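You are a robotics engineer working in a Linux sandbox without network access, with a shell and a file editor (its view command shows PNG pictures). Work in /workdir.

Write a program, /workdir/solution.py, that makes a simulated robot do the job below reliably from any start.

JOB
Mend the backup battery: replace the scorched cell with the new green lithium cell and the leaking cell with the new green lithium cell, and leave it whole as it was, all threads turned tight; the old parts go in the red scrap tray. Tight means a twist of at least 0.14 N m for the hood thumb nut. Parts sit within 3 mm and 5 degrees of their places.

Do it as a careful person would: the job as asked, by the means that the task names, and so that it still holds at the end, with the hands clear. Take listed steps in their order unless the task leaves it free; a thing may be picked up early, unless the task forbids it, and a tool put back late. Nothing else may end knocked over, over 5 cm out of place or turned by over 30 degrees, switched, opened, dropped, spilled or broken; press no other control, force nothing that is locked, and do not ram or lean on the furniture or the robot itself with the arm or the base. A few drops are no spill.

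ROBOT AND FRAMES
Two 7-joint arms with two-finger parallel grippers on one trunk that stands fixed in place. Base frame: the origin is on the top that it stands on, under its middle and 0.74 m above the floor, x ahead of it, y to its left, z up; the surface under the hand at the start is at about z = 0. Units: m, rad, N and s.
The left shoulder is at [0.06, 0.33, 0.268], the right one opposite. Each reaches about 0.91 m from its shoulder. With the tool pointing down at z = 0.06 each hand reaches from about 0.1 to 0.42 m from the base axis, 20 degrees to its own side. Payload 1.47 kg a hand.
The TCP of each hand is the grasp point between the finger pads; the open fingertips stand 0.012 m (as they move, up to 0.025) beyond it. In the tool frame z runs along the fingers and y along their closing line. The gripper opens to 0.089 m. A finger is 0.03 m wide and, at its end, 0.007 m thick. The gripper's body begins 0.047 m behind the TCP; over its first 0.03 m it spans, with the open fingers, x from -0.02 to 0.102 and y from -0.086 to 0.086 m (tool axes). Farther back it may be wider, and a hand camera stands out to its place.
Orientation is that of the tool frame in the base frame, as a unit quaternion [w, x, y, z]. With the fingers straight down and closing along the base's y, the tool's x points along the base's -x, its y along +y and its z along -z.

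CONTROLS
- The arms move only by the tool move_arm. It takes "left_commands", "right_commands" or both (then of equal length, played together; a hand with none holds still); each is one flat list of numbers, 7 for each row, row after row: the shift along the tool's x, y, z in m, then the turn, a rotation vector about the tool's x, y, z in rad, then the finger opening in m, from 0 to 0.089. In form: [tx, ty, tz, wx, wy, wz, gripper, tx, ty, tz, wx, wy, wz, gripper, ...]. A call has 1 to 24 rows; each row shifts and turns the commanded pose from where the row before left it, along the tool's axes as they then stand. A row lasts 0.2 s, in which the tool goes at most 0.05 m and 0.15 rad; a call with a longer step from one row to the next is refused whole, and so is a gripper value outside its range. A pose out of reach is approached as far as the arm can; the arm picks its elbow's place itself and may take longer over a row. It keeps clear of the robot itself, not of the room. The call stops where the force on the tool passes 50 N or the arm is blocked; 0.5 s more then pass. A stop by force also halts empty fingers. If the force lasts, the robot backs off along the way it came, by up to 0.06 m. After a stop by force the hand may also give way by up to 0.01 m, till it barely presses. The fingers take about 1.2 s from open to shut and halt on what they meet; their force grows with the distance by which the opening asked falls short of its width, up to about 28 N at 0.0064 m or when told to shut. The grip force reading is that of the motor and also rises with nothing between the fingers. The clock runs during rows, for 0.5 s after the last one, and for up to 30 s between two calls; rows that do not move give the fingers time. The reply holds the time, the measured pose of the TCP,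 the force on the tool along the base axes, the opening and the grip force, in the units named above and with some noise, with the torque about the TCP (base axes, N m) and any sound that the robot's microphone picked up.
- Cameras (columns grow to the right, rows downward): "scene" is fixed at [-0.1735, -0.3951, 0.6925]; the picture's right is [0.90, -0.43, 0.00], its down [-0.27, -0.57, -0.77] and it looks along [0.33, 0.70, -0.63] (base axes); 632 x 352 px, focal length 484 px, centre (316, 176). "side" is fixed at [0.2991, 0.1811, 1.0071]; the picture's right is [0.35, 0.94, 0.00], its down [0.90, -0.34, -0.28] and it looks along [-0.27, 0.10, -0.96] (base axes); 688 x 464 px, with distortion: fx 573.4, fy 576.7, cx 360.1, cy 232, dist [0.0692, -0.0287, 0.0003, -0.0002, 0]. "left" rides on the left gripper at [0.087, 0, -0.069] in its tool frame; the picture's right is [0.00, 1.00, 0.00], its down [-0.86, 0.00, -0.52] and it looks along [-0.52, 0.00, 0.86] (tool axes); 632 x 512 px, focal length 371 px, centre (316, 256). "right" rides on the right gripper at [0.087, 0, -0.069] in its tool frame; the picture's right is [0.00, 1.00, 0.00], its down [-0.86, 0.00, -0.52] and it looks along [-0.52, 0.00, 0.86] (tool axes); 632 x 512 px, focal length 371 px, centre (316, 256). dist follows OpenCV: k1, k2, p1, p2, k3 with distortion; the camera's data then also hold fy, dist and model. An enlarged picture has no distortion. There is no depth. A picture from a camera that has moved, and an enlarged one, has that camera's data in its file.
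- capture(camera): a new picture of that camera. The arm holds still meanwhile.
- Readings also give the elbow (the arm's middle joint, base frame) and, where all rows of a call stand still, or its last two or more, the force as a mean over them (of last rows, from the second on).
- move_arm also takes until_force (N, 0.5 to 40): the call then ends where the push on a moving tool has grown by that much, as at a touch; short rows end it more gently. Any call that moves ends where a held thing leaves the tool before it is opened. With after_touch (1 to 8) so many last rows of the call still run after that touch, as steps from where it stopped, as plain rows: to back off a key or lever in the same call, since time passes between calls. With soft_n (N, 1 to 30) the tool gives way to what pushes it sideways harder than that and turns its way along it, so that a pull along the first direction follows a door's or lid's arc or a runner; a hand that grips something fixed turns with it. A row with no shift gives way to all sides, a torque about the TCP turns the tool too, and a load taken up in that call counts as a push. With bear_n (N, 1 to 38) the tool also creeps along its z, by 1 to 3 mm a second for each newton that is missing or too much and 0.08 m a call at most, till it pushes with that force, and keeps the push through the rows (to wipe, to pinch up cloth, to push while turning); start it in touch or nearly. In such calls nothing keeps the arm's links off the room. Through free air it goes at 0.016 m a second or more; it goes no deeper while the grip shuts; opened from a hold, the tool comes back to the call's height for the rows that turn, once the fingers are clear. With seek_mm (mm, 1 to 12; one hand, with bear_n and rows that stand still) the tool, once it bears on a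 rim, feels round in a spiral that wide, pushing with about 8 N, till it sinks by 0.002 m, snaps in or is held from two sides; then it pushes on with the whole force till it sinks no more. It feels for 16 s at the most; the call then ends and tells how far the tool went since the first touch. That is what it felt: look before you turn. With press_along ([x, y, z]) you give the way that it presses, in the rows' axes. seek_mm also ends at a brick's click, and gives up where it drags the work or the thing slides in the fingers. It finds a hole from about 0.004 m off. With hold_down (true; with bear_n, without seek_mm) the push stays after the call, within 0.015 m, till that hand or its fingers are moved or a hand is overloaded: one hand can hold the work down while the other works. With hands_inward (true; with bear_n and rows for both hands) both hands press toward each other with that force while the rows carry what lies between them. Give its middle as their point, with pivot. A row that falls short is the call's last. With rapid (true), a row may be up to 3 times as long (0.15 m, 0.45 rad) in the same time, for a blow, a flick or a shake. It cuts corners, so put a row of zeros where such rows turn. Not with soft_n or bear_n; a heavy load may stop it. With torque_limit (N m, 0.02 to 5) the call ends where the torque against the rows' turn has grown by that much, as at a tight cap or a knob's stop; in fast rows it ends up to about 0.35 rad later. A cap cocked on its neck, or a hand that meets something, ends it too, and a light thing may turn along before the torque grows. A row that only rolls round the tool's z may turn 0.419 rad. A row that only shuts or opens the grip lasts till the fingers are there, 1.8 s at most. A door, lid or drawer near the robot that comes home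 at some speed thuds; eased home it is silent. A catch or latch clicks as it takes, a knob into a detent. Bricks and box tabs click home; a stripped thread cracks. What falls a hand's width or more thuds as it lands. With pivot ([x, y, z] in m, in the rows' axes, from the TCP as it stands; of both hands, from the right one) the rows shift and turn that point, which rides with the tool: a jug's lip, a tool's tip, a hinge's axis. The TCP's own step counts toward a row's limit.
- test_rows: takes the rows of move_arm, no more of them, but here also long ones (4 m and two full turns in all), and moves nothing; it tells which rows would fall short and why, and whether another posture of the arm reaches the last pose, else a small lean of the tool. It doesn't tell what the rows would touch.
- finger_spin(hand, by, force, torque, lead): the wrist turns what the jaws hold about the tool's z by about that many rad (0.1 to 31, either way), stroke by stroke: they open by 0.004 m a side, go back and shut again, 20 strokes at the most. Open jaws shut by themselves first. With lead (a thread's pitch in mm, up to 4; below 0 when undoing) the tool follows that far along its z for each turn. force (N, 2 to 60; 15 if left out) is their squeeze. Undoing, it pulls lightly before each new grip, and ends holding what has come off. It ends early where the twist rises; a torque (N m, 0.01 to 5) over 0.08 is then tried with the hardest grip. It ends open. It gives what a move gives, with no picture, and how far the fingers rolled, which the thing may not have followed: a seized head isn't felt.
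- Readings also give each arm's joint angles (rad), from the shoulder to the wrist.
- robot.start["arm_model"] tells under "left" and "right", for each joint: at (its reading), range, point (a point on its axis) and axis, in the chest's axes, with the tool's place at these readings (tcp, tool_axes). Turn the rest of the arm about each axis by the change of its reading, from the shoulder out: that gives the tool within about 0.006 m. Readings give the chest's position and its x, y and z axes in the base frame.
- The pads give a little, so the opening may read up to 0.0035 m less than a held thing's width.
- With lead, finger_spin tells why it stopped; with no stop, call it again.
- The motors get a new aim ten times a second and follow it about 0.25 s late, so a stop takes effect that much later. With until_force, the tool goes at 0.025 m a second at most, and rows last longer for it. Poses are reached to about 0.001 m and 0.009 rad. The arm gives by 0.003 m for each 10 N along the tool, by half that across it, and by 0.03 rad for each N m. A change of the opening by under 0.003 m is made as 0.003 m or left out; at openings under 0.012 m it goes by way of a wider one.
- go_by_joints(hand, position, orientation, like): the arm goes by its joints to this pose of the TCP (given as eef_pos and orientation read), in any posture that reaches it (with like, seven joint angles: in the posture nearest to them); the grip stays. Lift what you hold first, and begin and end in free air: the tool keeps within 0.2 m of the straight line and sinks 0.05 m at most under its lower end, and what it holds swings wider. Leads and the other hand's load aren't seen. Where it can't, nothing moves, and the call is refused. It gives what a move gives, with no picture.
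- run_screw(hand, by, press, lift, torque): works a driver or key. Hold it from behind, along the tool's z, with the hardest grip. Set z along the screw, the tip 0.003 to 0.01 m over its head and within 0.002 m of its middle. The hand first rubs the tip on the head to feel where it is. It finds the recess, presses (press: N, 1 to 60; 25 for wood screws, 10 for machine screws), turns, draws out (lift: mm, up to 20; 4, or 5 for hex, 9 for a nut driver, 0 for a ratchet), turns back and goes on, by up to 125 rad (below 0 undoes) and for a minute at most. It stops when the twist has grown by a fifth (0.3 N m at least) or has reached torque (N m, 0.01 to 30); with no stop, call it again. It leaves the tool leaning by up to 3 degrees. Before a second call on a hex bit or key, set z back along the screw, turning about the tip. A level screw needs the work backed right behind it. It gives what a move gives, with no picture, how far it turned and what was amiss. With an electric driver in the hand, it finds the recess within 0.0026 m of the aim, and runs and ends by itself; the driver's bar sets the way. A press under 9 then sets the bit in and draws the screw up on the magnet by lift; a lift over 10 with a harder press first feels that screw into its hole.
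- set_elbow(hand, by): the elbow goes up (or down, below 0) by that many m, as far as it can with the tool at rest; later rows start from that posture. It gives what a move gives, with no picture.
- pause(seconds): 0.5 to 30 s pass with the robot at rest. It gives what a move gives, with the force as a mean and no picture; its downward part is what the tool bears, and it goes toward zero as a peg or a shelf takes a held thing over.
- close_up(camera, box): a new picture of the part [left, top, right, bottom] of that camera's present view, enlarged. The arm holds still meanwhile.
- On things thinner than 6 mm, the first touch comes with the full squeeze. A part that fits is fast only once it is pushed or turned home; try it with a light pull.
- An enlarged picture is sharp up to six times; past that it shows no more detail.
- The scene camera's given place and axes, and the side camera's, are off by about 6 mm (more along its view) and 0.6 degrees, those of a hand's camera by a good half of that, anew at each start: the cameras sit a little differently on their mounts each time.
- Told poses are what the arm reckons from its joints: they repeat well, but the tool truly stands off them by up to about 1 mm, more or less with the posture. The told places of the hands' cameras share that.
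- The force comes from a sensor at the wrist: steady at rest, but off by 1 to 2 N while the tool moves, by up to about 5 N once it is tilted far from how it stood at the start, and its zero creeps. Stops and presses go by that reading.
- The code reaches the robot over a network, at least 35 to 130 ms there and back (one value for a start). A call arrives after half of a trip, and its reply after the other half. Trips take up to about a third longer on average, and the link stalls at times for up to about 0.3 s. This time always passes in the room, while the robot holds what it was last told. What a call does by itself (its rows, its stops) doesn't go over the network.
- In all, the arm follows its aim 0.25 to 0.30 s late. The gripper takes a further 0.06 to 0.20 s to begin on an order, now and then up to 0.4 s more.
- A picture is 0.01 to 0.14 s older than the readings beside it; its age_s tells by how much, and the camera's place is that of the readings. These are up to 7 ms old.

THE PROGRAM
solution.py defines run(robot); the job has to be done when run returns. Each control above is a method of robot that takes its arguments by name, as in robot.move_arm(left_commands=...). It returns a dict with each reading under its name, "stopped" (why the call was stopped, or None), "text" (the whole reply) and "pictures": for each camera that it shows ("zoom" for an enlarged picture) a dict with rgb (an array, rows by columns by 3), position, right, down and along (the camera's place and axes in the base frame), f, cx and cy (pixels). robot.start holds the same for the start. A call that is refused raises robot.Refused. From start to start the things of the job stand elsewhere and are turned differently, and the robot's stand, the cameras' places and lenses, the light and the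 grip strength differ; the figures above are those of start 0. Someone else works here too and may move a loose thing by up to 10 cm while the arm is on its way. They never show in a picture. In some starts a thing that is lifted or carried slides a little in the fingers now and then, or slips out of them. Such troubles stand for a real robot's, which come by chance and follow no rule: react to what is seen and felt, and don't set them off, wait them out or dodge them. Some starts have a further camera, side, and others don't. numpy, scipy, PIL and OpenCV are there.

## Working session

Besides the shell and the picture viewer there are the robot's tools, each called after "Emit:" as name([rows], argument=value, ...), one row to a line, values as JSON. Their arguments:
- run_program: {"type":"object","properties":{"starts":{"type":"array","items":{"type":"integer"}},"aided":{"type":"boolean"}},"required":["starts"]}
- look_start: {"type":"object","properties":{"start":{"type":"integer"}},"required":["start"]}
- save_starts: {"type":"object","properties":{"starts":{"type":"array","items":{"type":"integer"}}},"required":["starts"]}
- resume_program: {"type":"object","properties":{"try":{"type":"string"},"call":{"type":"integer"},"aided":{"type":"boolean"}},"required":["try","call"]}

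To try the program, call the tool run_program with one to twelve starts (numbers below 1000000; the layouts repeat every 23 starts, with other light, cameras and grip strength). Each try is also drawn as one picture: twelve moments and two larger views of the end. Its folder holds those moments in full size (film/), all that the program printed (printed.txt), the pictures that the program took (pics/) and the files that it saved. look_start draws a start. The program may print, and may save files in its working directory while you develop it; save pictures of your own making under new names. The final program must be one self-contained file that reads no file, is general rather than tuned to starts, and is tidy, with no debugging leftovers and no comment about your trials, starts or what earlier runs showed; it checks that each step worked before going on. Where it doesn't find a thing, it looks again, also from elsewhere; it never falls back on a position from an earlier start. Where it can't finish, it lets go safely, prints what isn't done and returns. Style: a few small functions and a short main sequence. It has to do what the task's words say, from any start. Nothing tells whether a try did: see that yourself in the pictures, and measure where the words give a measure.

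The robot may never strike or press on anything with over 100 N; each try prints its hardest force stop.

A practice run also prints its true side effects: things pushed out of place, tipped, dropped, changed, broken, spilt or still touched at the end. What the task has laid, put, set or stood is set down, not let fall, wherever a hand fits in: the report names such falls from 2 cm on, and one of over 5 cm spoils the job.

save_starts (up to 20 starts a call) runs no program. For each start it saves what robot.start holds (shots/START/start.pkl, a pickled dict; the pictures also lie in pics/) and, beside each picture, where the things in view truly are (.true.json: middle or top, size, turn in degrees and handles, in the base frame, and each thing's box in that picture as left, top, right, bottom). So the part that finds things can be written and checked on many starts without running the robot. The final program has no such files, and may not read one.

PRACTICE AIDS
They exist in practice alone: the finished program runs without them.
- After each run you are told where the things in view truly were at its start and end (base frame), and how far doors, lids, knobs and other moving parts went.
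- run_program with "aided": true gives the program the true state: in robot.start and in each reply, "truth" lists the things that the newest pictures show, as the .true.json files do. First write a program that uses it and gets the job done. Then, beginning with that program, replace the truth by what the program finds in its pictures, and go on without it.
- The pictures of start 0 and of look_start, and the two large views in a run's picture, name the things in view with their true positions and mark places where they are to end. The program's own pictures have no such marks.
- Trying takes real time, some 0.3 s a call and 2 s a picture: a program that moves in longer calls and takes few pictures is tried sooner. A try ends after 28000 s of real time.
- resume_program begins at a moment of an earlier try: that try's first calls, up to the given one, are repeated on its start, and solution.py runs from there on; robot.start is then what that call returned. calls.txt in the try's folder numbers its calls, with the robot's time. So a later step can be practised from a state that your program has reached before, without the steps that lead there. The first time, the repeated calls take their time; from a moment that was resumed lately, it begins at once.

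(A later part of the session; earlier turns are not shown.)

```bash
cd /workdir; cat src/b_vision.py src/c_room.py
```

```text
# Colour classes: least and greatest log(red/green), log(green/blue) and log brightness.
COLOURS = {
    "wood": ((0.11, 0.245, -2.0), (0.23, 0.415, 2.0)),
    "grey": ((-0.08, -0.04, -0.45), (0.10, 0.20, 2.0)),
    "dark": ((-0.20, -0.15, -5.0), (0.20, 0.22, -0.4)),
    "black": ((-0.3, -0.3, -5.0), (0.5, 0.7, -0.35)),
    "green": ((-2.0, 0.18, -3.0), (-0.12, 1.0, 2.0)),
    "red": ((0.45, -0.25, -3.0), (2.5, 0.35, 2.0)),
    "brass": ((0.05, 0.55, -3.0), (0.75, 2.0, 2.0)),
    "not wood": ((0.07, 0.19, -5.0), (0.28, 0.48, 2.0)),
}
WOOD = np.array([0.17, 0.33, 0.0], np.float32)
BINS, UP = 8, (0, 0, 1)
rng = np.random.default_rng(0)


def marks_at(points, tangents, normals, colour=None, bulge=0.0):
    """Rows of place, direction, facing, outline offset and picture layer (-1 for an edge)."""
    layer = BINS + list(COLOURS).index(colour) if colour else -1
    return np.hstack([*np.broadcast_arrays(points, tangents, normals), np.full((len(points), 2), (bulge, layer))])


def circle(size, z=0.0, colour=None, wall=False, count=24):
    angles = np.arange(count) * 2 * np.pi / count
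    out = np.c_[np.cos(angles), np.sin(angles), 0 * angles]
    return marks_at(out * size + (0, 0, z), np.cross(UP, out), out if wall else UP, colour)


def line(a, b, colour=None, bulge=0.0, count=12):
    return marks_at(np.linspace(a, b, count + 2)[1:-1], np.subtract(b, a), UP, colour, bulge)


def rectangle(length, width, z=0.0, colour=None):
    corners = np.array([(1, 1, 2), (1, -1, 2), (-1, -1, 2), (-1, 1, 2)]) * (length, width, z) / 2
    return np.vstack([line(a, b, colour, count=int(6 + 70 * norm(a - b))) for a, b in zip(corners, np.roll(corners, 1, 0))])


def walls(size, top, bottom, colour=None):
    return np.vstack([line((0, 0, top), (0, 0, bottom), colour, bulge, 8) for bulge in (size, -size)])


def bands(size, heights, colour=None):
    return np.vstack([circle(size, z, colour, True, 12) for z in heights])


def moved(marks, *offset):
    return marks + np.r_[offset, np.zeros(8)]


def pair(marks, spacing):
    return np.vstack([moved(marks, x, 0, 0) for x in (-spacing, spacing)])


def box(low, high, step=0.006):
    """Points on the faces of a box."""
    axes = [np.linspace(a, b, int(abs(b - a) / step) + 2) for a, b in zip(low, high)]
    points = np.stack(np.meshgrid(*axes), -1).reshape(-1, 3)
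    return points[(np.isclose(points, low) | np.isclose(points, high)).any(1)]


def finger_reach(opening):
    return np.interp(opening, [0.02, 0.04, 0.055, 0.07, WIDE], [0.0253, 0.0243, 0.0221, 0.0189, 0.0125])


def finger_boxes(opening):
    tip = finger_reach(opening)
    return [box((-0.015, side * (opening / 2 + inner), tip - back), (0.015, side * (opening / 2 + outer), tip - front))
            for side in (-1, 1)
            for inner, outer, front, back in ((0, 0.007, 0, 0.022), (0, 0.013, 0.022, 0.06), (0.005, 0.042, 0.045, 0.075))]


def hand_points(opening):
    return np.vstack([*finger_boxes(opening), box((-0.02, -0.055, -0.077), (0.04, 0.055, -0.047)),
                      box((0.04, -0.023, -0.105), (0.118, 0.023, -0.052)),
                      box((-0.06, -0.048, -0.28), (0.048, 0.048, -0.077), 0.015)])


def chroma(rgb):
    light = np.log(cv2.GaussianBlur(rgb.astype(np.float32), (0, 0), 1.0) + 6)
    return cv2.transform(light, np.array([(1, -1, 0), (0, 1, -1), (0, 1, 0)], np.float32))


def wood_colour(pictures):
    pixels = np.vstack([chroma(picture["rgb"])[::4, ::4].reshape(-1, 3) for picture in pictures])
    return np.median(pixels[(abs(pixels[:, :2] - (0.17, 0.4)) < (0.22, 0.2)).all(1)], 0)


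def edge_layers(rgb):
    """How clearly an edge of each direction runs through each pixel, from 0 to 1."""
    smooth = cv2.GaussianBlur(rgb.astype(np.float32), (0, 0), 0.9)
    gx, gy = (cv2.Sobel(smooth, -1, *order) / 8 for order in ((1, 0), (0, 1)))
    xx, xy, yy = (cv2.transform(a * b, np.ones((1, 3))) for a, b in ((gx, gx), (gx, gy), (gy, gy)))
    nearby = cv2.blur(cv2.dilate(xx + yy, np.ones((5, 5))), (5, 5)) + (1.5 + 0.025 * smooth[..., 1]) ** 2
    angles = np.arange(BINS, dtype=np.float32) * np.float32(2 * np.pi / BINS)
    layers = [np.maximum((xx - yy) * np.cos(a) + 2 * xy * np.sin(a), 0) / nearby for a in angles]
    return [0.8 * layer + 0.6 * cv2.GaussianBlur(layer, (0, 0), 3) for layer in layers]


class View:
    """A picture of the hand's camera, as layers of edges and colours."""
    mount, calibrated = np.eye(4), False

    def __init__(self, picture, wood, hidden=()):
        self.told = shift(*picture["position"])
        self.told[:3, :3] = np.c_[picture["right"], picture["down"], picture["along"]]
        self.focal, self.centre = picture["f"], np.array([picture["cx"], picture["cy"]]) - 0.5
        self.colour = colour = chroma(picture["rgb"]) - wood + WOOD
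        masks = {name: cv2.inRange(colour, *limits) / np.float32(255) for name, limits in COLOURS.items()}
        masks["brass"][picture["rgb"][..., 0] > 250] = 1
        masks = [cv2.blur(1 - mask if name.startswith("not") else mask, (3, 3)) for name, mask in masks.items()]
        self.layers = np.array(edge_layers(picture["rgb"]) + masks)
        blind = np.pad(np.zeros(np.subtract(colour.shape[:2], 4), np.uint8), 2, constant_values=1)
        for points in hidden:
            cv2.fillConvexPoly(blind, cv2.convexHull(self.project(points).astype(np.int32)), 1)
        self.layers[:, cv2.dilate(blind, np.ones((5, 5))) > 0] = np.nan

    def layer(self, colour):
        return self.layers[BINS + list(COLOURS).index(colour)]

    def pixels(self, seen):
        return seen[..., :2] / np.maximum(seen[..., 2:], 0.005) * self.focal + self.centre

    def project(self, points):
        return self.pixels(apply(inv(self.told @ View.mount), points))

    def sample(self, points):
        """The colours at these points; NaN where the view is blocked."""
        pixels = self.project(points)[None].astype(np.float32)
        return cv2.remap(self.colour + 0 * self.layers[0, ..., None], pixels, None, cv2.INTER_LINEAR, borderMode=cv2.BORDER_REPLICATE)[0]

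    def match(self, marks, poses):
        """How well each mark shows at each pose, and how much it counts there."""
        seen = (inv(self.told @ View.mount) @ poses).astype(np.float32)
        marks = marks.astype(np.float32)
        point, tangent, normal = (marks[:, i:i + 3] @ seen[:, :3, :3].swapaxes(1, 2) for i in (0, 3, 6))
        point += seen[:, None, :3, 3]
        across = np.cross(point, tangent)
        pixel = self.pixels(point + marks[:, 9:10] * across / norm(across, axis=2, keepdims=True)).astype(np.float32)
        direction = np.round(np.arctan2(across[..., 1], across[..., 0]) * (BINS / np.pi)) % BINS
        height, width = self.layers.shape[1:]
        rows = pixel[..., 1].clip(0, height - 1) + height * np.where(marks[:, 10] < 0, direction, marks[:, 10])
        value = cv2.remap(self.layers.reshape(-1, width), pixel[..., 0].clip(0, width - 1), rows, cv2.INTER_LINEAR)
        facing = (-3 * (normal * point).sum(2) / norm(point, axis=2)).clip(0, 1)
        return np.nan_to_num(value), np.where(marks[:, 9] != 0, 1, facing) * np.isfinite(value)


def score(marks, views, poses):
    """Geometric mean of how well the edges and each of the colours show, for each pose."""
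    layers = np.unique(marks[:, 10])
    groups = np.float32(marks[:, 10:] == layers)
    shown, counted = 0, 0.04 * len(views) * groups.sum(0)
    for view in views:
        value, weight = view.match(marks, poses)
        shown, counted = shown + (value * weight) @ groups, counted + weight @ groups
    shares = np.where(layers < 0, 1, groups.sum(0) / max(1, (marks[:, 10] >= 0).sum()))
    return np.exp(np.log(0.03 + shown / counted) @ shares / shares.sum())


def best_of(marks, views, poses, count):
    scores = np.concatenate([score(marks, views, poses[i:i + 2000]) for i in range(0, len(poses), 2000)])
    return np.argsort(-scores)[:count]


def fit(marks, views, guess, spread, tries=600):
    """The best pose within the spread (shifts and turns in the guess's axes) and its score."""
    def poses(steps):
        result = np.tile(np.eye(4), (len(steps), 1, 1))
        result[:, :3, 3], result[:, :3, :3] = steps[:, :3], Rotation.from_rotvec(steps[:, 3:]).as_matrix()
        return guess @ result

    spread = np.array(spread)
    steps = rng.uniform(-1, 1, (tries, 6)) * rng.uniform(0, 1, (tries, 1)) ** 0.5 * spread
    steps[0] = 0
    steps = steps[best_of(marks, views, poses(steps), 40)]
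    scores = score(marks, views, poses(steps))
    for _ in range(150):
        a, b, leader = steps[rng.permutation(40)], steps[rng.permutation(40)], np.argsort(-scores)[rng.integers(8, size=40)]
        trial = (steps + rng.uniform(0.3, 1, (40, 1)) * (steps[leader] - steps) + 0.6 * (a - b)).clip(-spread, spread)
        fresh = score(marks, views, poses(trial))
        steps[fresh > scores], scores = trial[fresh > scores], np.maximum(fresh, scores)
        if np.ptp(scores) < 0.001:
            break
    return poses(steps)[scores.argmax()], scores.max()


def calibrate(views, nuts):
    """Finds how the camera sits on its mount, from two nuts seen in many views."""
    values = np.r_[np.zeros(6), np.ravel(nuts)]
    for reach in (0.014, 0.004):
        View.mount, sights = from_step(values), []
        for view, i in itertools.product(views, (6, 9)):
            pose, quality = fit(NUT, [view], shift(*values[i:i + 3]), [reach] * 3 + [0] * 3, 2500)
            if quality > 0.6:
                sights.append((view, i, view.project(pose[:3, 3])))

        def misses(trial):
            View.mount = from_step(trial)
            pixels = [view.project(trial[i:i + 3]) - pixel for view, i, pixel in sights]
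            return np.r_[np.ravel(pixels) / 0.4, trial[:6] / 0.006, (trial[8::3] - NUT_TOP) / 0.0006]

        values = least_squares(misses, values, x_scale=0.001, loss="soft_l1").x
    if len(sights) < 8 or np.percentile(abs(misses(values)), 80) > 2.5:
        raise Trouble("the views of the battery do not agree")
    View.calibrated = True
    note("calibrated", len(sights), values[:6] * 1000, np.percentile(abs(misses(values)), [50, 80, 100]), norm(values[6:8] - values[9:11]))


# The parts, each in its own frame: origin in the middle of its top, x along its length.
STUD, NUT_TOP, SOCKETS, PITCH, THREAD = 0.074, 0.107, (-0.045, -0.015, 0.015, 0.045), 0.0008, 0.005
NUT = np.vstack([circle(0.0109, count=32), circle(0.0109, -0.013, wall=True), circle(0.0024, count=12),
                 circle(0.007, colour="brass", count=12), bands(0.0105, [-0.0065], "brass")])
HOOD = np.vstack([rectangle(0.176, 0.052), pair(circle(0.003, count=10), STUD), rectangle(0.168, 0.044, colour="grey")])
BOARD = np.vstack([rectangle(0.168, 0.038), pair(circle(0.005, 0.0144, count=16), STUD),
                   rectangle(0.16, 0.032, colour="red"), circle(0.006, 0.012, "dark", count=8)])
CELL_TOP = np.vstack([circle(0.0072, -0.0006), circle(0.0036, count=12)])
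CELL = np.vstack([CELL_TOP, walls(0.0092, -0.001, -0.065), bands(0.0092, [-0.0008, -0.065])])
PLUS_END = np.vstack([bands(0.0092, [-0.003, -0.0085]), bands(0.0092, [-0.0018], "green"), bands(0.0092, [-0.0058], "black")])
NEW_CELL = np.vstack([CELL, PLUS_END, bands(0.0092, [-0.012, -0.028, -0.044, -0.061], "green")])
OLD_CELL = np.vstack([CELL, circle(0.0082, -0.0008, "green", count=12),
                      bands(0.0092, [-0.005, -0.02, -0.04, -0.06], "not wood")])
BASE = np.vstack([rectangle(0.176, 0.064, 0.008), rectangle(0.168, 0.058, 0.008, "dark")])
STUDS = pair(np.vstack([walls(0.0025, NUT_TOP, 0.095), circle(0.0023, NUT_TOP, count=10)]), STUD)
TRAY = np.vstack([rectangle(0.11, 0.13), rectangle(0.09, 0.11, -0.01, "red")])
HOLDER = np.vstack([rectangle(0.1, 0.06, -0.014), pair(circle(0.0125, count=16), 0.024), rectangle(0.09, 0.03, -0.014, "dark")])
LYING = shift(0.0325, 0, 0.0092) @ turn(y=np.pi / 2)


def block(length, width, bottom, top=0.0):
    return box((-length / 2, -width / 2, bottom), (length / 2, width / 2, top), 0.004)


# kind: marks, body, height of the grip, width between the fingers, depth to which it is threaded on or in
KINDS = {
    "nut": (NUT, [block(0.02, 0.02, -0.013)], 0.0005, 0.022, 0.008),
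    "hood": (HOOD, [block(0.176, 0.052, -0.023)], -0.009, 0.052, 0.016),
    "board": (BOARD, [block(0.168, 0.038, -0.003), block(0.16, 0.02, 0, 0.015)], 0.0135, 0.022, 0.031),
    "new cell": (NEW_CELL, [block(0.016, 0.016, -0.065)], -0.011, 0.0184, 0.017),
    "old cell": (OLD_CELL, [block(0.016, 0.016, -0.065)], -0.011, 0.0184, 0.017),
    "battery": (BASE, [block(0.176, 0.064, 0, 0.008), block(0.12, 0.028, 0, 0.027), STUDS[:, :3]], 0.085, 0.052, 0),
    "tray": (TRAY, [block(0.11, 0.13, -0.026, -0.022), TRAY[TRAY[:, 10] < 0, :3]], 0, 0, 0),
    "holder": (HOLDER, [block(0.1, 0.06, -0.02, -0.014), block(0.072, 0.024, -0.02)], 0, 0, 0),
}


class Part:
    """A thing of the job. Its seat is its pose in the battery, if it has one."""

    def __init__(self, kind, seat=None):
        self.kind, self.seat, self.mounted, self.pose = kind, seat, seat is not None, None
        self.marks, body, self.hold, self.width, self.entry = KINDS[kind]
        self.body = np.vstack(body)
        self.low, self.high = self.body.min(0), self.body.max(0)
        self.round, self.cell = self.high[0] < 0.02, kind.endswith("cell")
        self.upright = shift(z=-self.low[2])
        self.rests = [self.upright, shift(z=0.071), LYING, LYING] if self.cell else [self.upright]

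    def middle(self, pose):
        return apply(pose, (self.low + self.high) / 2)

    def covers(self, point, margin=0.0):
        inside = apply(inv(self.pose), point)
        return (inside > self.low - margin).all() and (inside < self.high + margin).all()

    def spread(self, pose, sideways, upward, turning):
        """The search range in the part's own axes, for a part that rests on something level."""
        level = abs(pose[2, :3])
        return np.r_[sideways + level * (upward - sideways), level * turning * (not self.round or level[2] < 0.5)]


def grow(image, size):
    return cv2.dilate(image, cv2.getStructuringElement(cv2.MORPH_ELLIPSE, (2 * round(size) + 1,) * 2))


class Room:
    """Heights over the bench: space is free wherever a camera has seen bare wood through it."""
    CORNER, STEP, SHAPE, TALL = np.array([-0.1, -0.5]), 0.004, (190, 310), 0.3
    GRID = np.stack(np.indices(SHAPE), -1) * STEP + CORNER

    def __init__(self, views):
        self.heights = np.full(self.SHAPE, self.TALL, np.float32)
        for view in views:
            wood = cv2.morphologyEx(np.uint8(view.layer("wood") > 0.5), cv2.MORPH_OPEN, np.ones((5, 5)))
            for z in np.arange(0, min(self.TALL, view.told[2, 3] - 0.05), 0.008):
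                pixels = view.project(np.dstack([self.GRID, np.full(self.SHAPE, z)])).astype(np.float32)
                self.heights[(cv2.remap(wood, pixels, None, cv2.INTER_NEAREST) > 0) & (self.heights > z)] = z
        self.heights = cv2.morphologyEx(self.heights, cv2.MORPH_CLOSE, np.ones((3, 3)))
        column = norm(self.GRID - SHOULDER, axis=2) < 0.085
        self.heights[column] = np.minimum(self.heights[column], 0.012)

    def cells(self, points):
        index = np.round((points[..., :2] - self.CORNER) / self.STEP).astype(int).clip(0, np.subtract(self.SHAPE, 1))
        return index[..., 0], index[..., 1]

    def stamp(self, points, heights):
        np.maximum.at(heights, self.cells(points), points[:, 2])
        return heights

    def footprint(self, points, margin):
        return grow(self.stamp(points + (0, 0, 1), 0 * self.heights), margin / self.STEP) > 0

    def agreement(self, points, known):
        """Near 1 where these points fill a bump of the map that has bare wood or known parts round it."""
        around = self.footprint(points, 0.012) & ~self.footprint(points, 0.004)
        bare = (self.heights == 0) | self.footprint(known, 0.008)
        return (grow(self.heights, 2)[self.cells(points)] > 0).mean() * (0.1 + 0.9 * bare[around].mean())

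    def search(self, marks, views, rests, allowed):
        """Likely poses of a part that rests anywhere on the bench, best first and well apart."""
        places = self.GRID[(self.heights > 0) & (self.heights < 0.2)]
        poses = np.tile(np.eye(4), (50000, 1, 1))
        poses[:, :3, :3] = Rotation.from_rotvec(np.outer(rng.uniform(0, 2 * np.pi, len(poses)), UP)).as_matrix()
        poses[:, :2, 3] = rng.choice(places, len(poses)) + rng.uniform(-0.002, 0.002, (len(poses), 2))
        poses = poses @ rng.choice(rests, len(poses))
        colours = marks[marks[:, 10] >= 0]
        poses = poses[best_of(colours[::len(colours) // 16], views, poses, 3000)]
        seeds = []
        for pose in poses[best_of(marks, views, poses, 600)]:
            if len(seeds) < 6 and allowed(pose) and all(norm(pose[:3, 3] - seed[:3, 3]) > 0.015 for seed in seeds):
                seeds.append(pose)
        return seeds


class Bench:
    """What is known of the things on the bench."""

    def __init__(self):
        self.battery, self.tray, self.holder = Part("battery"), Part("tray"), Part("holder")
        self.nuts = [Part("nut", shift(x, 0, NUT_TOP)) for x in (-STUD, STUD)]
        self.hood, self.board = Part("hood", shift(z=0.094)), Part("board", shift(z=0.0766))
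        self.cells = [Part("old cell", shift(x, 0, 0.075)) for x in SOCKETS]
        self.spares = [Part("new cell"), Part("new cell")]
        self.parts = [self.battery, self.tray, self.holder, self.hood, self.board, *self.nuts, *self.spares, *self.cells]
        self.room = None

    def others(self, part):
        """The parts of known place, without this one and what is mounted on it."""
        return [other for other in self.parts
                if other.pose is not None and other is not part and not (other.mounted and part is self.battery)]

    def bodies(self, without):
        return np.vstack([np.zeros((1, 3)), *(apply(part.pose, part.body) for part in self.others(without))])

    def heights(self, without, margin=0.0):
        return grow(self.room.stamp(self.bodies(without), self.room.heights.copy()), margin / Room.STEP)

    def marks(self, part):
        if part is not self.battery:
            return part.marks
        nuts = [nut for nut in self.nuts if nut.mounted]
        covers = [cover for cover in (self.hood, self.board) if cover.mounted][:1]
        cells = [cell for cell in self.cells + self.spares if cell.mounted and not covers]
        return np.vstack([BASE, *[STUDS] * (2 - len(nuts)), *(moved(top.marks, *top.seat[:3, 3]) for top in nuts + covers),
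                          *(moved(CELL_TOP, *cell.seat[:3, 3]) for cell in cells)])

    def update(self, part, pose):
        part.pose = pose
        for other in self.parts:
            if other.mounted and part is self.battery:
                other.pose = pose @ other.seat

    def overlap(self, points, poses, margin, without):
        """How far the points would have to rise to pass clear at all these poses."""
        points = np.array([apply(pose, points) for pose in poses])
        return (self.heights(without, margin)[self.room.cells(points)] - points[..., 2]).max()

    def free_poses(self, part, rest, grip):
        """Poses of a held part on the bare bench, the near, roomy and handy ones first."""
        clear = cv2.distanceTransform(np.uint8(self.heights(part) == 0), cv2.DIST_L2, 3) * Room.STEP
        spots = Room.GRID[::4, ::4][(clear[::4, ::4] > 0.03) & (abs(radius(Room.GRID[::4, ::4]) - 0.36) < 0.16)]
        poses = np.array([shift(*spot) @ frame @ rest for frame in spins(turn(z=yaw_of(part.pose)), 16) for spot in spots])
        outline = box(part.low, part.high, 0.02) @ poses[:, :3, :3].swapaxes(1, 2) + poses[:, None, :3, 3]
        room = clear[self.room.cells(outline)].min(1)
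        cost = (norm(poses[:, :2, 3] - part.pose[:2, 3], axis=1) - 5 * np.minimum(room, 0.04)
                + 0.03 * awkwardness(poses @ inv(grip)) + np.maximum(radius(poses[:, :3, 3]) - 0.4, 0))
        return [poses[i] for i in np.argsort(cost) if room[i] > 0.022]

    def confirm(self, part, views, least, reach=0.008):
        """Refines a part's pose; tells whether it is still about where it was."""
        pose, quality = fit(self.marks(part), views, part.pose, part.spread(part.pose, reach, 0.002, 12 * reach))
        if part.kind == "new cell" and pose[2, 2] < 0.5:
            other = pose @ shift(z=-0.0325) @ turn(x=np.pi) @ shift(z=0.0325)
            both = np.array([pose, fit(part.marks, views, other, part.spread(other, 0.012, 0.002, 0.1))[0]])
            note("polarity", score(PLUS_END, views, both), score(part.marks, views, both))
            pose = both[score(PLUS_END, views, both).argmax()]
        note("confirm", part.kind, quality, (pose - part.pose)[:3, 3] * 1000, pose[:3, 3], np.degrees(yaw_of(pose)))
        if quality > least:
            self.update(part, pose)
        return quality > least

    def find(self, part, views):
        """Searches the whole bench for a part."""
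        def allowed(pose):
            return not any(other.covers(part.middle(pose), 0.003) for other in self.others(part)
                           if other not in (self.tray, self.holder))

        marks, reach = self.marks(part), 0.01 if part.round else 0.016
        fits = [fit(marks, views, seed, part.spread(seed, reach, 0.003, 0.3), 300)
                for seed in self.room.search(marks, views, part.rests, allowed)]
        fits = [(pose, quality * self.room.agreement(apply(pose, part.body), self.bodies(part)) * allowed(pose))
                for pose, quality in fits]
        pose, quality = max(fits, key=lambda found: found[1], default=(None, 0))
        note("find", part.kind, quality, *["(%.0f %.0f %.0f up%.1f: %.2f)" % (*p[:3, 3] * 1000, p[2, 2], q) for p, q in fits])
        if quality > 0.28:
            self.update(part, pose)
            self.confirm(part, views, 0.28)

    def check(self, part, views):
        """Refines the pose of a part from close views; it has to be where it is expected."""
        if not views or (part.mounted and not self.confirm(self.battery, views, 0.25)):
            raise Trouble("the battery is not where it was")
        expected = part.pose
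        if not self.confirm(part, views, 0.33):
            raise Trouble(f"the {part.kind} is not where it was")
        if part.mounted and norm(part.pose[:3, 3] - expected[:3, 3]) > 0.003:
            part.mounted = False
            raise Trouble(f"the {part.kind} is not in its seat")

    def take_stock(self, views, parts):
        """Maps the bench anew and finds those of the parts that are loose."""
        self.room = Room(views)
        loose = [part for part in parts if not part.mounted]
        for part in loose:
            if part.pose is not None and not self.confirm(part, views, 0.33):
                part.pose = None
        for part in loose:
            if part.pose is None:
                self.find(part, views)
            if self.battery.pose is None:
                raise Trouble("the battery is not to be seen")
        self.room.heights[self.room.footprint(self.bodies(None), 0.012)] = 0
```

```bash
cd /workdir; cat src/d_work.py src/e_job.py
```

```text
SURVEY = [(0.25, 0.52, -70), (0.30, 0.28, -90), (0.28, 0.05, -110), (0.30, -0.15, -180), (0.40, 0.02, -180),
          (0.43, 0.26, -180), (0.36, 0.50, -180), (0.29, 0.36, -260), (0.28, 0.12, -270), (0.26, -0.12, -270)]
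HIGH, PAD, SPARE = 0.34, 0.014, 0.016
# A lying cell: the hand's yaw against its plus end and the tilt, in degrees. The first two can stand it up.
LYING_GRIPS = np.radians([(0, -55), (180, 25), (0, 0), (180, 0), (0, 15), (0, 25), (180, -30)])


def grasps(part, pose):
    """Tool poses that hold the part at that pose, the plainest first."""
    if part.cell and pose[2, 2] < 0.7:
        heading = np.arctan2(pose[1, 2], pose[0, 2])
        tools = [tool_pose(apply(pose, np.array([0, 0, -along])), heading + yaw, tilt) @ shift(z=-PAD)
                 for yaw, tilt in LYING_GRIPS for along in (0.025, 0.04, 0.012, 0.056)]
    else:
        frames = spins(pose, 12 if part.round and not (part.cell and part.mounted) else 2)
        edge = 0.006 if part.round else 0.02 * (part.kind == "battery")
        tools = [tool for tilt, along in ((0, 0), (0, edge), (0, -edge), (0.26, 0), (0.52, 0), (0.52, edge), (-0.52, -edge))
                 for tool in sorted((frame @ tool_pose((0, 0, part.hold), 0, tilt) @ shift(along, 0, -PAD) for frame in frames),
                                    key=awkwardness)]
    tips = np.vstack(finger_boxes(part.width))
    return [shift(z=max(0, 0.002 - apply(tool, tips)[:, 2].min())) @ tool for tool in tools]


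class Worker:
    """The left arm with its camera, at work on the bench."""

    def __init__(self, robot):
        self.robot, self.arm, self.bench = robot, Arm(robot, "left"), Bench()
        self.held = self.grip = self.wood = None

    def load(self):
        return apply(self.grip, self.held.body) if self.held else np.zeros((0, 3))

    def lack(self, poses):
        """How much higher the hand and its load have to be to pass these poses."""
        points = np.vstack([hand_points(self.arm.opening), self.load()])
        return max(0, self.bench.overlap(points, poses, 0.024, self.held) + 0.012)

    def path(self, goal, part=None):
        """A clear way to the goal, where the fingers may be round that part, or None."""
        if awkwardness(goal) > 2.55 or self.bench.overlap(hand_points(self.arm.opening), [goal], 0.004, part or self.held) > 0:
            return None
        height = max(self.arm.aim[2, 3], goal[2, 3])
        height += self.lack(route(self.arm.aim, goal, height)[:-1])
        poses = route(self.arm.aim, goal, height)
        return poses if height < 0.45 and self.arm.reaches(poses) else None

    def follow(self, poses, **options):
        stop = self.arm.move(poses, **options)
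        if self.held:
            self.bench.update(self.held, self.arm.pose() @ self.grip)
        if stop:
            raise Trouble(f"the arm stopped: {stop}")
        self.arm.straighten()

    def rise(self, height):
        self.follow([shift(z=height) @ self.arm.aim], pace=0.01, until_force=12)

    def descend(self, goal, part=None):
        poses = self.path(goal, part)
        if poses is None:
            raise Trouble("there is no clear way down")
        self.follow(poses[:-1])
        self.follow([goal], pace=0.01, until_force=4)
        note("   arrived", to_step(inv(goal) @ self.arm.pose()) * 1000)

    def picture(self, *hidden):
        hidden = [apply(self.arm.pose(), points) for points in [*finger_boxes(self.arm.read("gripper_width")), *hidden] if len(points)]
        return self.robot.capture(camera="left")["pictures"]["left"], hidden

    def view(self, *hidden):
        picture, hidden = self.picture(*hidden)
        return View(picture, self.wood, hidden)

    def views_from(self, spots, count):
        views = []
        for spot in spots:
            poses = self.path(spot) if len(views) < count else None
            if poses:
                self.follow(poses)
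                views.append(self.view(self.load()))
        return views

    def locate(self, part, goal):
        """Looks at a part from two sides above the goal and refines its pose."""
        spots = [goal @ shift(y=y) for y in (0.05, -0.05, 0)]
        height = max(0.04, self.lack(spots))
        views = self.views_from([shift(z=height + more) @ spot for more in (0, 0.06) for spot in spots], 2)
        self.bench.check(part, views)
        return views

    def survey(self):
        """Looks over the whole bench; the first time it also calibrates the camera."""
        self.arm.fingers(WIDE)
        pictures = []
        for x, y, yaw in SURVEY + rng.uniform(-1, 1, (len(SURVEY), 3)) * (0.015, 0.015, 10):
            poses = route(self.arm.aim, tool_pose((x, y, HIGH), np.radians(yaw)), max(HIGH, self.arm.aim[2, 3]))
            if self.arm.reaches(poses):
                self.follow(poses)
                pictures.append(self.picture())
        self.follow(route(self.arm.aim, tool_pose((0.25, 0.45, 0.38), np.pi), 0.38))
        self.arm.unfold()
        self.wood = wood_colour([picture for picture, _ in pictures])
        views = [View(picture, self.wood, hidden) for picture, hidden in pictures]
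        if not View.calibrated:
            self.bench.take_stock(views, [self.bench.battery])
            nuts = sorted((nut.pose[:3, 3] for nut in self.bench.nuts), key=radius, reverse=True)
            views += self.views_from([tool_pose((*nut[:2], z), bearing(nut) - roll * np.pi / 2) for nut in nuts
                                      for z, roll in ((0.22, 3), (0.22, 2), (0.22, 1), (0.14, 1), (0.14, 2), (0.14, 3))], 6)
            calibrate(views, nuts)
        self.bench.take_stock(views, self.bench.parts)

    def choose(self, part, wanted=lambda tool: True):
        if part.pose is None:
            raise Trouble(f"the {part.kind} is not to be seen")
        self.arm.fingers(part.width + SPARE)
        return next((tool for tool in grasps(part, part.pose) if wanted(tool) and self.path(tool, part)), None)

    def shut_on(self, part):
        width = self.arm.fingers(0.0)
        if not -0.004 < width - part.width < 0.002:
            raise Trouble(f"the fingers missed the {part.kind}")

    def take(self, part):
        """Shuts the fingers, which centres the part between them, and lifts it clear."""
        self.shut_on(part)
        across = part.pose[:3, :3].T @ self.arm.pose()[:3, 1]
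        self.grip = inv(self.arm.pose()) @ part.pose @ turn(z=np.arctan(-across[0] / (across[1] or 1e-9)))
        self.grip[1, 3] = 0
        height, self.held, part.mounted = 0.012 + part.entry * part.mounted, part, False
        self.rise(height)

    def pick(self, part, wanted=lambda tool: True):
        for act in (lambda tool: self.locate(part, tool), lambda tool: self.descend(tool, part)):
            tool = self.choose(part, wanted)
            if tool is None:
                raise Trouble(f"the {part.kind} is out of reach")
            act(tool)
        self.take(part)

    def check_grip(self):
        """Looks whether the held part has slid in the fingers, and allows for it."""
        tool, views, marks = self.arm.pose(), [self.view()], self.bench.marks(self.held)
        near, still = fit(marks, views, tool @ self.grip, (0.0008, 0.0008, 0.0008, 0, 0.01, 0.005))
        pose, slid = fit(marks, views, tool @ self.grip, (0.015, 0.001, 0.015, 0, 0.3, 0.005), 4000)
        note("   grip", self.held.kind, still, to_step(inv(tool @ self.grip) @ near) * 1000, slid, to_step(inv(tool @ self.grip) @ pose) * 1000)
        if slid > max(still + 0.06, 0.3):
            self.grip = inv(tool) @ pose
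            note("   SLID")

    def lower(self, z, force):
        """Goes straight down towards that height until a touch; returns how far above it the hand is."""
        stop = self.arm.move([shift(z=z - 0.008 - self.arm.aim[2, 3]) @ self.arm.aim], pace=0.002, until_force=force)
        if self.arm.read("gripper_width") < 0.008:
            raise Trouble(f"the {self.held.kind} has left the fingers")
        note("   lower", stop, (self.arm.pose()[2, 3] - z) * 1000)
        return self.arm.pose()[2, 3] - z

    def let_go(self):
        part, self.held = self.held, None
        self.arm.fingers(part.width + SPARE)
        self.rise(0.04)

    def put(self, goal, seated=False):
        """Lowers the held part to the goal, feeling its way into a seat, lets go and looks at it."""
        part, tool = self.held, goal @ inv(self.grip)
        self.descend(shift(z=0.006 + part.entry * seated) @ tool)
        short = self.lower(tool[2, 3], 4)
        for feel in (False, True, False, True):
            if seated and short > 0.002:
                if feel:
                    self.arm.send([np.zeros(6)] * 3, 1.0, bear_n=5, seek_mm=3, press_along=(-self.arm.aim[2, :3]).tolist())
                short = self.lower(tool[2, 3], 6)
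        if short > (0.002 if seated else 0.005):
            raise Trouble(f"the {part.kind} does not go down")
        landed = goal.copy()
        landed[:2, 3] = (self.arm.pose() @ self.grip)[:2, 3]
        self.bench.update(part, landed)
        part.mounted = seated
        self.let_go()
        self.bench.check(part, [self.view()])

    def reachable(self, goals):
        goal = next((goal for goal in itertools.islice(goals, 400) if self.path(goal @ inv(self.grip))), None)
        if goal is None:
            raise Trouble(f"there is no place for the {self.held.kind}")
        return goal

    def park(self, wanted=lambda goal: True):
        """Sets the held part down on a free spot: upright, or a cell so that it can be stood up next."""
        part = self.held
        self.check_grip()
        if inv(self.grip)[2, 2] < -0.35:
            goals = filter(wanted, self.bench.free_poses(part, part.upright, self.grip))
        else:
            goals = (goal for rest in spins(LYING, 2) for goal in self.bench.free_poses(part, rest, self.grip)
                     if (goal @ inv(self.grip))[2, 2] < 0 and self.can_raise(goal))
        goal = self.reachable(goals)
        tool = goal @ inv(self.grip)
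        self.follow(self.path(tool)[:-1])
        self.check_grip()
        self.put(goal)

    def can_raise(self, pose):
        tool = grasps(self.held, pose)[0]
        return self.path(tool) is not None


def stroke(worker, nut):
    """The widest clear stroke round a nut, as the tool's pose at its start and the angle to turn; or None."""
    point = nut.pose[:3, 3] + (0, 0, nut.hold + PAD)
    for low, high in ((3, 9), (4, 9), (3, 8), (5, 10), (2, 7), (4, 8), (6, 10), (2, 6), (7, 10), (2, 5)):
        poses = [tool_pose(point, bearing(point) - k * np.pi / 6) for k in range(low, high + 1)]
        way = worker.bench.overlap(hand_points(worker.arm.opening), poses, 0.008, nut) <= 0 and worker.path(poses[0], nut)
        if way and worker.arm.reaches(way + poses[1:]):
            return poses[0], (high - low) * np.pi / 6
    return None


def reach_nut(worker, nut):
    """Brings the open fingers round a nut, at the start of a stroke; returns that pose and the stroke's angle."""
    worker.arm.fingers(nut.width + SPARE)
    for act in (lambda tool: worker.locate(nut, tool), lambda tool: worker.descend(tool, nut)):
        found = stroke(worker, nut)
        if found is None:
            raise Trouble("there is no room to turn the nut")
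        act(found[0])
    return found


def wind_to(worker, nut, start, angle):
    """Opens the fingers and rolls them to that angle of the stroke, at the nut's present height."""
    arm = worker.arm
    arm.fingers(nut.width + 0.01)
    roll(worker, wrist_roll(start) + angle - wrist_roll(arm.aim))
    goal = start @ turn(z=angle)
    goal[2, 3] = nut.pose[2, 3] + nut.hold + PAD
    worker.follow([goal])


def roll(worker, angle):
    count = int(abs(angle) / 0.4) + 1
    stop = worker.arm.send([np.r_[np.zeros(5), angle / count]] * count)
    if stop:
        raise Trouble(f"the wrist stopped: {stop}")


def advance(nut, angle):
    """Follows the nut along its thread."""
    rise = np.clip(nut.seat[2, 3] - angle * PITCH / (2 * np.pi), NUT_TOP, NUT_TOP + THREAD) - nut.seat[2, 3]
    nut.seat, nut.pose = shift(z=rise) @ nut.seat, shift(z=rise) @ nut.pose


def unscrew(worker, nut):
    start, angle = reach_nut(worker, nut)
    turns = (NUT_TOP + THREAD - nut.seat[2, 3]) / PITCH + 1.2
    for _ in range(int(turns * 2 * np.pi / angle) + 1):
        wind_to(worker, nut, start, angle)
        worker.shut_on(nut)
        roll(worker, -angle)
        advance(nut, -angle)
    wind_to(worker, nut, start, angle / 2)
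    empty = worker.arm.felt()
    worker.take(nut)
    pull = (empty - worker.arm.felt())[2]
    note("   pull", pull)
    if pull > 1.5:
        worker.follow([shift(z=-0.012 - nut.entry) @ worker.arm.aim], pace=0.002)
        worker.held, nut.mounted = None, True
        raise Trouble("the nut is still on its thread")


def tighten(worker, nut):
    arm = worker.arm
    start, angle = reach_nut(worker, nut)
    for _ in range(int(10 * 2 * np.pi / angle)):
        wind_to(worker, nut, start, 0)
        empty = arm.felt()
        worker.shut_on(nut)
        stop = arm.move([arm.aim @ shift(z=0.0004) @ turn(z=angle / 2), arm.aim @ shift(z=0.0008) @ turn(z=angle)], torque_limit=0.08)
        advance(nut, wrist_roll(arm.aim) - wrist_roll(start))
        twist = (arm.felt() - empty)[5]
        note("   stroke", stop, twist)
        if stop:
            wind_to(worker, nut, start, 0)
            worker.shut_on(nut)
            for _ in range(8):
                arm.send([np.r_[np.zeros(5), 0.05]] * 2)
                twist = (arm.felt() - empty)[5]
                note("   twist", twist)
                if twist > 0.2:
                    break
        if twist > 0.2:
            break
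    arm.fingers(nut.width + SPARE)
    worker.rise(0.04)
    nut.seat[2, 3] = NUT_TOP
    worker.locate(nut, start)
    if twist < 0.16:
        raise Trouble("the nut does not get tight")


def stand_ready(worker, part):
    """Sees to it that a loose part stands upright where the hand can take it from straight above."""
    for _ in range(4):
        if part.mounted or worker.choose(part, lambda tool: tool[2, 2] < -0.999 and part.pose[2, 2] > 0.999) is not None:
            return
        worker.pick(part)
        worker.park()
    raise Trouble(f"the {part.kind} cannot be stood up")


def take_off(worker, part):
    if part.kind == "nut" and part.mounted:
        unscrew(worker, part)
    else:
        worker.pick(part)
    worker.park()


def mount(worker, part):
    if part.mounted:
        return
    battery = worker.bench.battery
    stand_ready(worker, part)
    worker.pick(part)
    seats = spins(part.seat, 12 if part.kind == "nut" else 2)
    goal = worker.reachable(sorted((battery.pose @ seat for seat in seats), key=lambda goal: awkwardness(goal @ inv(worker.grip))))
    seat = inv(battery.pose) @ goal
    worker.locate(battery, goal @ inv(worker.grip))
    worker.check_grip()
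    worker.put(battery.pose @ seat, seated=True)


def scrap(worker, cell):
    tray = worker.bench.tray
    if cell.pose is not None and tray.covers(cell.middle(cell.pose) * (1, 1, 0.3)):
        return
    stand_ready(worker, cell)
    worker.pick(cell)

    def places():
        others = worker.bench.heights(cell, 0.016)
        spots = [apply(tray.pose, np.array([x, y, 0])) for x, y in ((0, 0.025), (0, -0.025), (0.02, 0), (-0.02, 0))]
        goals = [goal for spot in sorted(spots, key=radius) if others[worker.bench.room.cells(spot)] < 0.01
                 for goal in spins(shift(*spot[:2], 0.004) @ cell.upright, 12)]
        return sorted(goals, key=lambda goal: awkwardness(goal @ inv(worker.grip)) // 0.6)

    worker.locate(tray, worker.reachable(places()) @ inv(worker.grip))
    worker.check_grip()
    worker.put(worker.reachable(places()))


def find_bad_cells(worker):
    """The scorched and the leaking cell: their rings are black and rust-coloured instead of white."""
    cells = worker.bench.cells
    tool = worker.choose(cells[1])
    if tool is None:
        raise Trouble("the cells are out of reach")
    views = worker.locate(worker.bench.battery, shift(z=0.03) @ tool)
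    ring = circle(0.0054)[:, :3]
    colours = np.array([np.nanmedian([view.sample(apply(cell.pose, ring)) for view in views], (0, 1)) for cell in cells])
    note("rings", *colours)
    order = np.argsort(colours[:, 2])
    if not colours[order[2], 2] - colours[order[1], 2] > 0.25:
        raise Trouble("the bad cells cannot be told from the good ones")
    return [cells[i] for i in sorted(order[:2], key=lambda i: colours[i, :2].sum())]


def cramped(pose, margin):
    nuts = apply(pose, np.array([(-STUD, 0, 0), (STUD, 0, 0)]))
    return radius(nuts).min() < 0.17 + margin or norm(nuts[:, :2], axis=1).min() < 0.125 + margin


def make_room(worker, home):
    """Moves the battery out a little if it stands too near the robot for the hand to turn the nuts."""
    battery = worker.bench.battery
    if cramped(battery.pose, 0):
        worker.pick(battery)
        worker.park(lambda goal: not cramped(goal, 0.015) and goal[:3, 0] @ home[:3, 0] > 0.85)


def put_back(worker, home):
    battery = worker.bench.battery
    if norm(battery.pose[:2, 3] - home[:2, 3]) > 0.015:
        worker.pick(battery, lambda tool: worker.path(home @ inv(battery.pose) @ tool, battery))
        worker.follow(worker.path(home @ inv(worker.grip))[:-1])
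        worker.check_grip()
        worker.put(home)


def recover(worker):
    """Gets the hand free and empty, and looks over the bench again."""
    if worker.held and worker.arm.fingers(0.0) > 0.008:
        worker.rise(0.035)
        worker.park()
    else:
        worker.held = None
        worker.arm.fingers(min(WIDE, worker.arm.read("gripper_width") + SPARE))
        worker.rise(0.04)
    worker.survey()


def attempt(worker, step, *things):
    """Does a step; after a mishap it takes stock and tries again."""
    what = " ".join([step.__name__.replace("_", " "), *(thing.kind for thing in things if isinstance(thing, Part))])
    for count in range(6):
        note("=====", what, count, tag=what)
        try:
            if count:
                recover(worker)
            return step(worker, *things)
        except (Trouble, worker.robot.Refused) as trouble:
            print(f"{what}: {trouble}")
            note("TROUBLE", trouble)
    raise Trouble(what)


def clear_right_arm(worker):
    arm = Arm(worker.robot, "right")
    arm.move([shift(z=0.36 - arm.aim[2, 3]) @ arm.aim, tool_pose((0.36, -0.2, 0.36), -0.6), tool_pose((0.32, -0.42, 0.36), -1.57)])


def mend(worker):
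    bench = worker.bench
    clear_right_arm(worker)
    attempt(worker, Worker.survey)
    home = bench.battery.pose
    for cell in bench.spares:
        attempt(worker, stand_ready, cell)
    attempt(worker, make_room, home)
    for part in (*bench.nuts, bench.hood, bench.board):
        attempt(worker, take_off, part)
    for old, new in zip(attempt(worker, find_bad_cells), bench.spares):
        attempt(worker, scrap, old)
        new.seat = old.seat
        attempt(worker, mount, new)
    for part in (bench.board, bench.hood):
        attempt(worker, mount, part)
    for nut in bench.nuts:
        attempt(worker, mount, nut)
        attempt(worker, tighten, nut)
    attempt(worker, put_back, home)


def run(robot):
    worker = Worker(robot)
    try:
        mend(worker)
        print("The battery is mended.")
    except Trouble as trouble:
        print(f"Not done: '{trouble}' and the steps after it.")
        if worker.held:
            worker.arm.move([shift(z=-0.3) @ worker.arm.aim], pace=0.005, until_force=4)
            worker.arm.fingers(worker.held.width + SPARE)
    worker.arm.move([shift(z=HIGH - worker.arm.aim[2, 3]) @ worker.arm.aim])
```

```bash
cd /workdir; cat dev/harness.py dev/brief.sh; cat solution.py; cat dev/vis.py dev/load.py dev/mont.py
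```

```text
import time, pickle, numpy as np, builtins, os, glob, traceback, sys
_log=open('log.txt','w')
def log(*a): builtins.print(*a,file=_log,flush=True)
def fmt(x):
    if isinstance(x,(float,np.floating)): return '%.3f'%x
    if isinstance(x,np.ndarray): return '['+' '.join(('%.4f' if np.max(np.abs(x))<0.7 else '%.2f')%v for v in x.ravel())+']'
    return str(x)
STATE={'tag':'','worker':None,'proxy':None}
def note(*a,tag=None):
    if tag: STATE['tag']=tag
    log(*[fmt(x) for x in a])
class Proxy:
    def __init__(s,robot):
        s.r=robot; s.start=robot.start; s.Refused=robot.Refused; s.n=0; s.t0=time.time(); s.last=robot.start; s.tests=0; s.why=''
        os.makedirs('data',exist_ok=True)
    def __getattr__(s,name):
        f=getattr(s.r,name)
        def g(**k):
            s.n+=1
            try: r=f(**k)
            except s.Refused as e:
                log('#%d'%s.n,name,'REFUSED',e); raise
            if name=='test_rows':
                if 'every row' not in r['text']: s.tests+=1; s.why=r['text'][:160].replace('\n',' ')
                return r
            if s.tests: log('   (%d tests failed; last: %s)'%(s.tests,s.why)); s.tests=0
            if name in('capture','close_up'):
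                import cv2
                w=STATE['worker']; pic=dict(list(r['pictures'].values())[0]); pic['png']=cv2.imencode('.png',pic.pop('rgb'))[1]
                st=dict(wood=w.wood,mount=STATE['View'].mount,held=w.held and w.bench.parts.index(w.held),grip=w.grip,parts=[(p.kind,p.pose,p.mounted,p.seat) for p in w.bench.parts]) if w else {}
                pickle.dump(dict(pic=pic,truth=r.get('truth'),tag=STATE['tag'],state=st,reply={a:b for a,b in s.last.items() if a not in('pictures','truth','text','arm_model')}),open('data/%04d.pkl'%s.n,'wb'))
                log('#%d'%s.n,name)
            else:
                h='right' if ('right_commands' in k or k.get('hand')=='right') else 'left'
                s.last=r
                known=('time_s','left_','right_','chest','stopped')
                extra=[l[:150] for l in r['text'].split('\n') if l and not l.startswith(known) and 'joints allow' not in l and 'head pan' not in l]
                kk={a:b for a,b in k.items() if 'commands' not in a and a not in('like','orientation','hand','press_along')}
                n=len(k.get(h+'_commands',[]))//7
                log('#%d'%s.n,'%.0f/%.0f'%(r['time_s'],time.time()-s.t0),name[:4],h[0],n,kk or '','p',r[h+'_eef_pos'],'F',r[h+'_contact_force'],'Tz',r[h+'_ft_torque'][2],'w',r[h+'_gripper_width'],'J',[round(j,1) for j in r[h+'_joint angles']],('STOP '+r['stopped'][:70]) if r['stopped'] else '',*extra)
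            return r
        return g
def main(robot,patch=None):
    src='\n'.join(open(f).read() for f in sorted(glob.glob('/workdir/src/*.py')))
    open('source.py','w').write(src)
    G={'note':note,'__name__':'job'}; exec(compile(src,'source.py','exec'),G)
    init=G['Worker'].__init__
    def grab(self,r): init(self,r); STATE['worker']=self
    G['Worker'].__init__=grab; STATE['View']=G['View']
    p=Proxy(robot); STATE['proxy']=p
    att=G['attempt']
    def attempt(worker,step,*things):
        b=worker.bench
        pickle.dump(dict(n=p.n,parts=[dict(vars(q)) for q in b.parts],heights=b.room and b.room.heights,wood=worker.wood,mount=G['View'].mount,aim=worker.arm.aim,opening=worker.arm.opening),open('data/state_%04d.pk'%p.n,'wb'))
        return att(worker,step,*things)
    G['attempt']=attempt
    if patch: patch(G)
    try: G['run'](p)
    except Exception:
        log(traceback.format_exc()); raise
def restore(G,worker,file):
    s=pickle.load(open(file,'rb')); b=worker.bench
    for q,d in zip(b.parts,s['parts']): q.pose,q.mounted,q.seat=d['pose'],d['mounted'],d['seat']
    b.room=G['Room']([]); b.room.heights=s['heights']; worker.wood=s['wood']; G['View'].mount=s['mount']; G['View'].calibrated=True; worker.arm.opening=s['opening']
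#!/bin/bash
grep -v -E '^#[0-9]+ ([0-9/]+ move|capture)' "$1/log.txt" | cut -c1-${2:-170}
import sys
sys.path.insert(0,'/workdir/dev')
import harness
def run(robot): harness.main(robot)
from load import *
def note(*a): print(*[np.round(x,4 if np.max(np.abs(x))<1 else 2) if isinstance(x,(float,np.ndarray,np.floating)) else x for x in a])
exec(source('a','b','c'),globals())
CAM=shift(0.087,0,-0.069); CAM[:3,:3]=np.array([[0,1,0],[-0.8557,0,-0.5175],[-0.5175,0,0.8557]]).T
def toolpose(d):
    if 'left_orientation' not in d.get('reply',{}):
        p=d['pic']; T=shift(*p['position']); T[:3,:3]=np.c_[p['right'],p['down'],p['along']]; return T@inv(CAM)
    w,x,y,z=d['reply']['left_orientation']
    return from_step(np.r_[d['reply']['left_eef_pos'],Rotation.from_quat([x,y,z,w]).as_rotvec()])
def mkview(d,wood):
    T=toolpose(d); v=View(d['pic'],wood,[apply(T,b) for b in finger_boxes(d.get('reply',{}).get('left_gripper_width',0.089))]); v.rgb=d['pic']['rgb']; return v
def truth(S,name):
    o={}
    for d in S:
        for t in d['truth'] or []:
            if name in t['name'] and 'centre' in t: o[tuple(t['centre'])]=t
    return list(o.values())
def draw(v,items,size=None,scale=3):
    im=v.rgb.copy(); im[np.isnan(v.layers[0])]//=2; im[np.isnan(v.layers[0]),2]+=60
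    im=cv2.resize(im,None,fx=scale,fy=scale,interpolation=cv2.INTER_CUBIC); allp=[]
    for marks,pose in items:
        val,w=v.match(marks,pose[None]); T=inv(v.told@View.mount)@pose
        p=apply(T,marks[:,:3]); a=np.cross(p,marks[:,3:6]@T[:3,:3].T); px=v.pixels(p+marks[:,9:10]*a/norm(a,axis=1,keepdims=True))
        for q,m,x,ww in zip(px,marks,val[0],w[0]):
            if ww>0.2:
                allp.append(q); c=((0,255,255) if x>0.4 else (255,0,255)) if m[10]<0 else ((0,0,255) if x>0.5 else (255,255,0))
                cv2.circle(im,tuple(((q+.5)*scale*16-8).astype(int)),24,c,-1,cv2.LINE_AA,4)
    if size:
        c=(np.mean(allp,0)*scale if allp else np.array([316,256])*scale)
        im=cv2.getRectSubPix(im,size,tuple(map(float,c)))
    return im
def save(ims,cols,f='/tmp/m.png'):
    while len(ims)%cols: ims.append(ims[0]*0)
    cv2.imwrite(f,np.vstack([np.hstack(ims[i:i+cols]) for i in range(0,len(ims),cols)])[...,::-1])
import pickle,glob,sys,numpy as np,cv2
def shots(run,tag=None):
    out=[]
    for f in sorted(glob.glob(f'/workdir/runs/{run}/data/*.pkl')):
        d=pickle.load(open(f,'rb')); d['file']=f
        if tag is None or d['tag']==tag: out.append(d)
    return out
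def source(*names):
    return '\n'.join(open(f).read() for f in sorted(glob.glob('/workdir/src/*.py')) if not names or f.split('/')[-1][0] in names)
import json
def pic(path):
    p=json.load(open(path+'.json')); p={k:(np.array(v) if isinstance(v,list) else v) for k,v in p.items()}
    p['rgb']=cv2.imread(path+'.png')[...,::-1].copy(); return p
import sys,cv2,numpy as np
out=sys.argv[1]; cols=int(sys.argv[2]); sc=float(sys.argv[3]); fs=sys.argv[4:]
ims=[]
for f in fs:
    im=cv2.imread(f); 
    im=cv2.resize(im,None,fx=sc,fy=sc,interpolation=cv2.INTER_AREA if sc<1 else cv2.INTER_CUBIC)
    cv2.putText(im,f.split('/')[-1][:-4],(4,16),0,0.55,(0,255,255),2); ims.append(im)
H=max(i.shape[0] for i in ims);W=max(i.shape[1] for i in ims)
ims=[cv2.copyMakeBorder(i,0,H-i.shape[0],0,W-i.shape[1],0) for i in ims]
while len(ims)%cols: ims.append(ims[0]*0)
cv2.imwrite(out,np.vstack([np.hstack(ims[i:i+cols]) for i in range(0,len(ims),cols)]))
```

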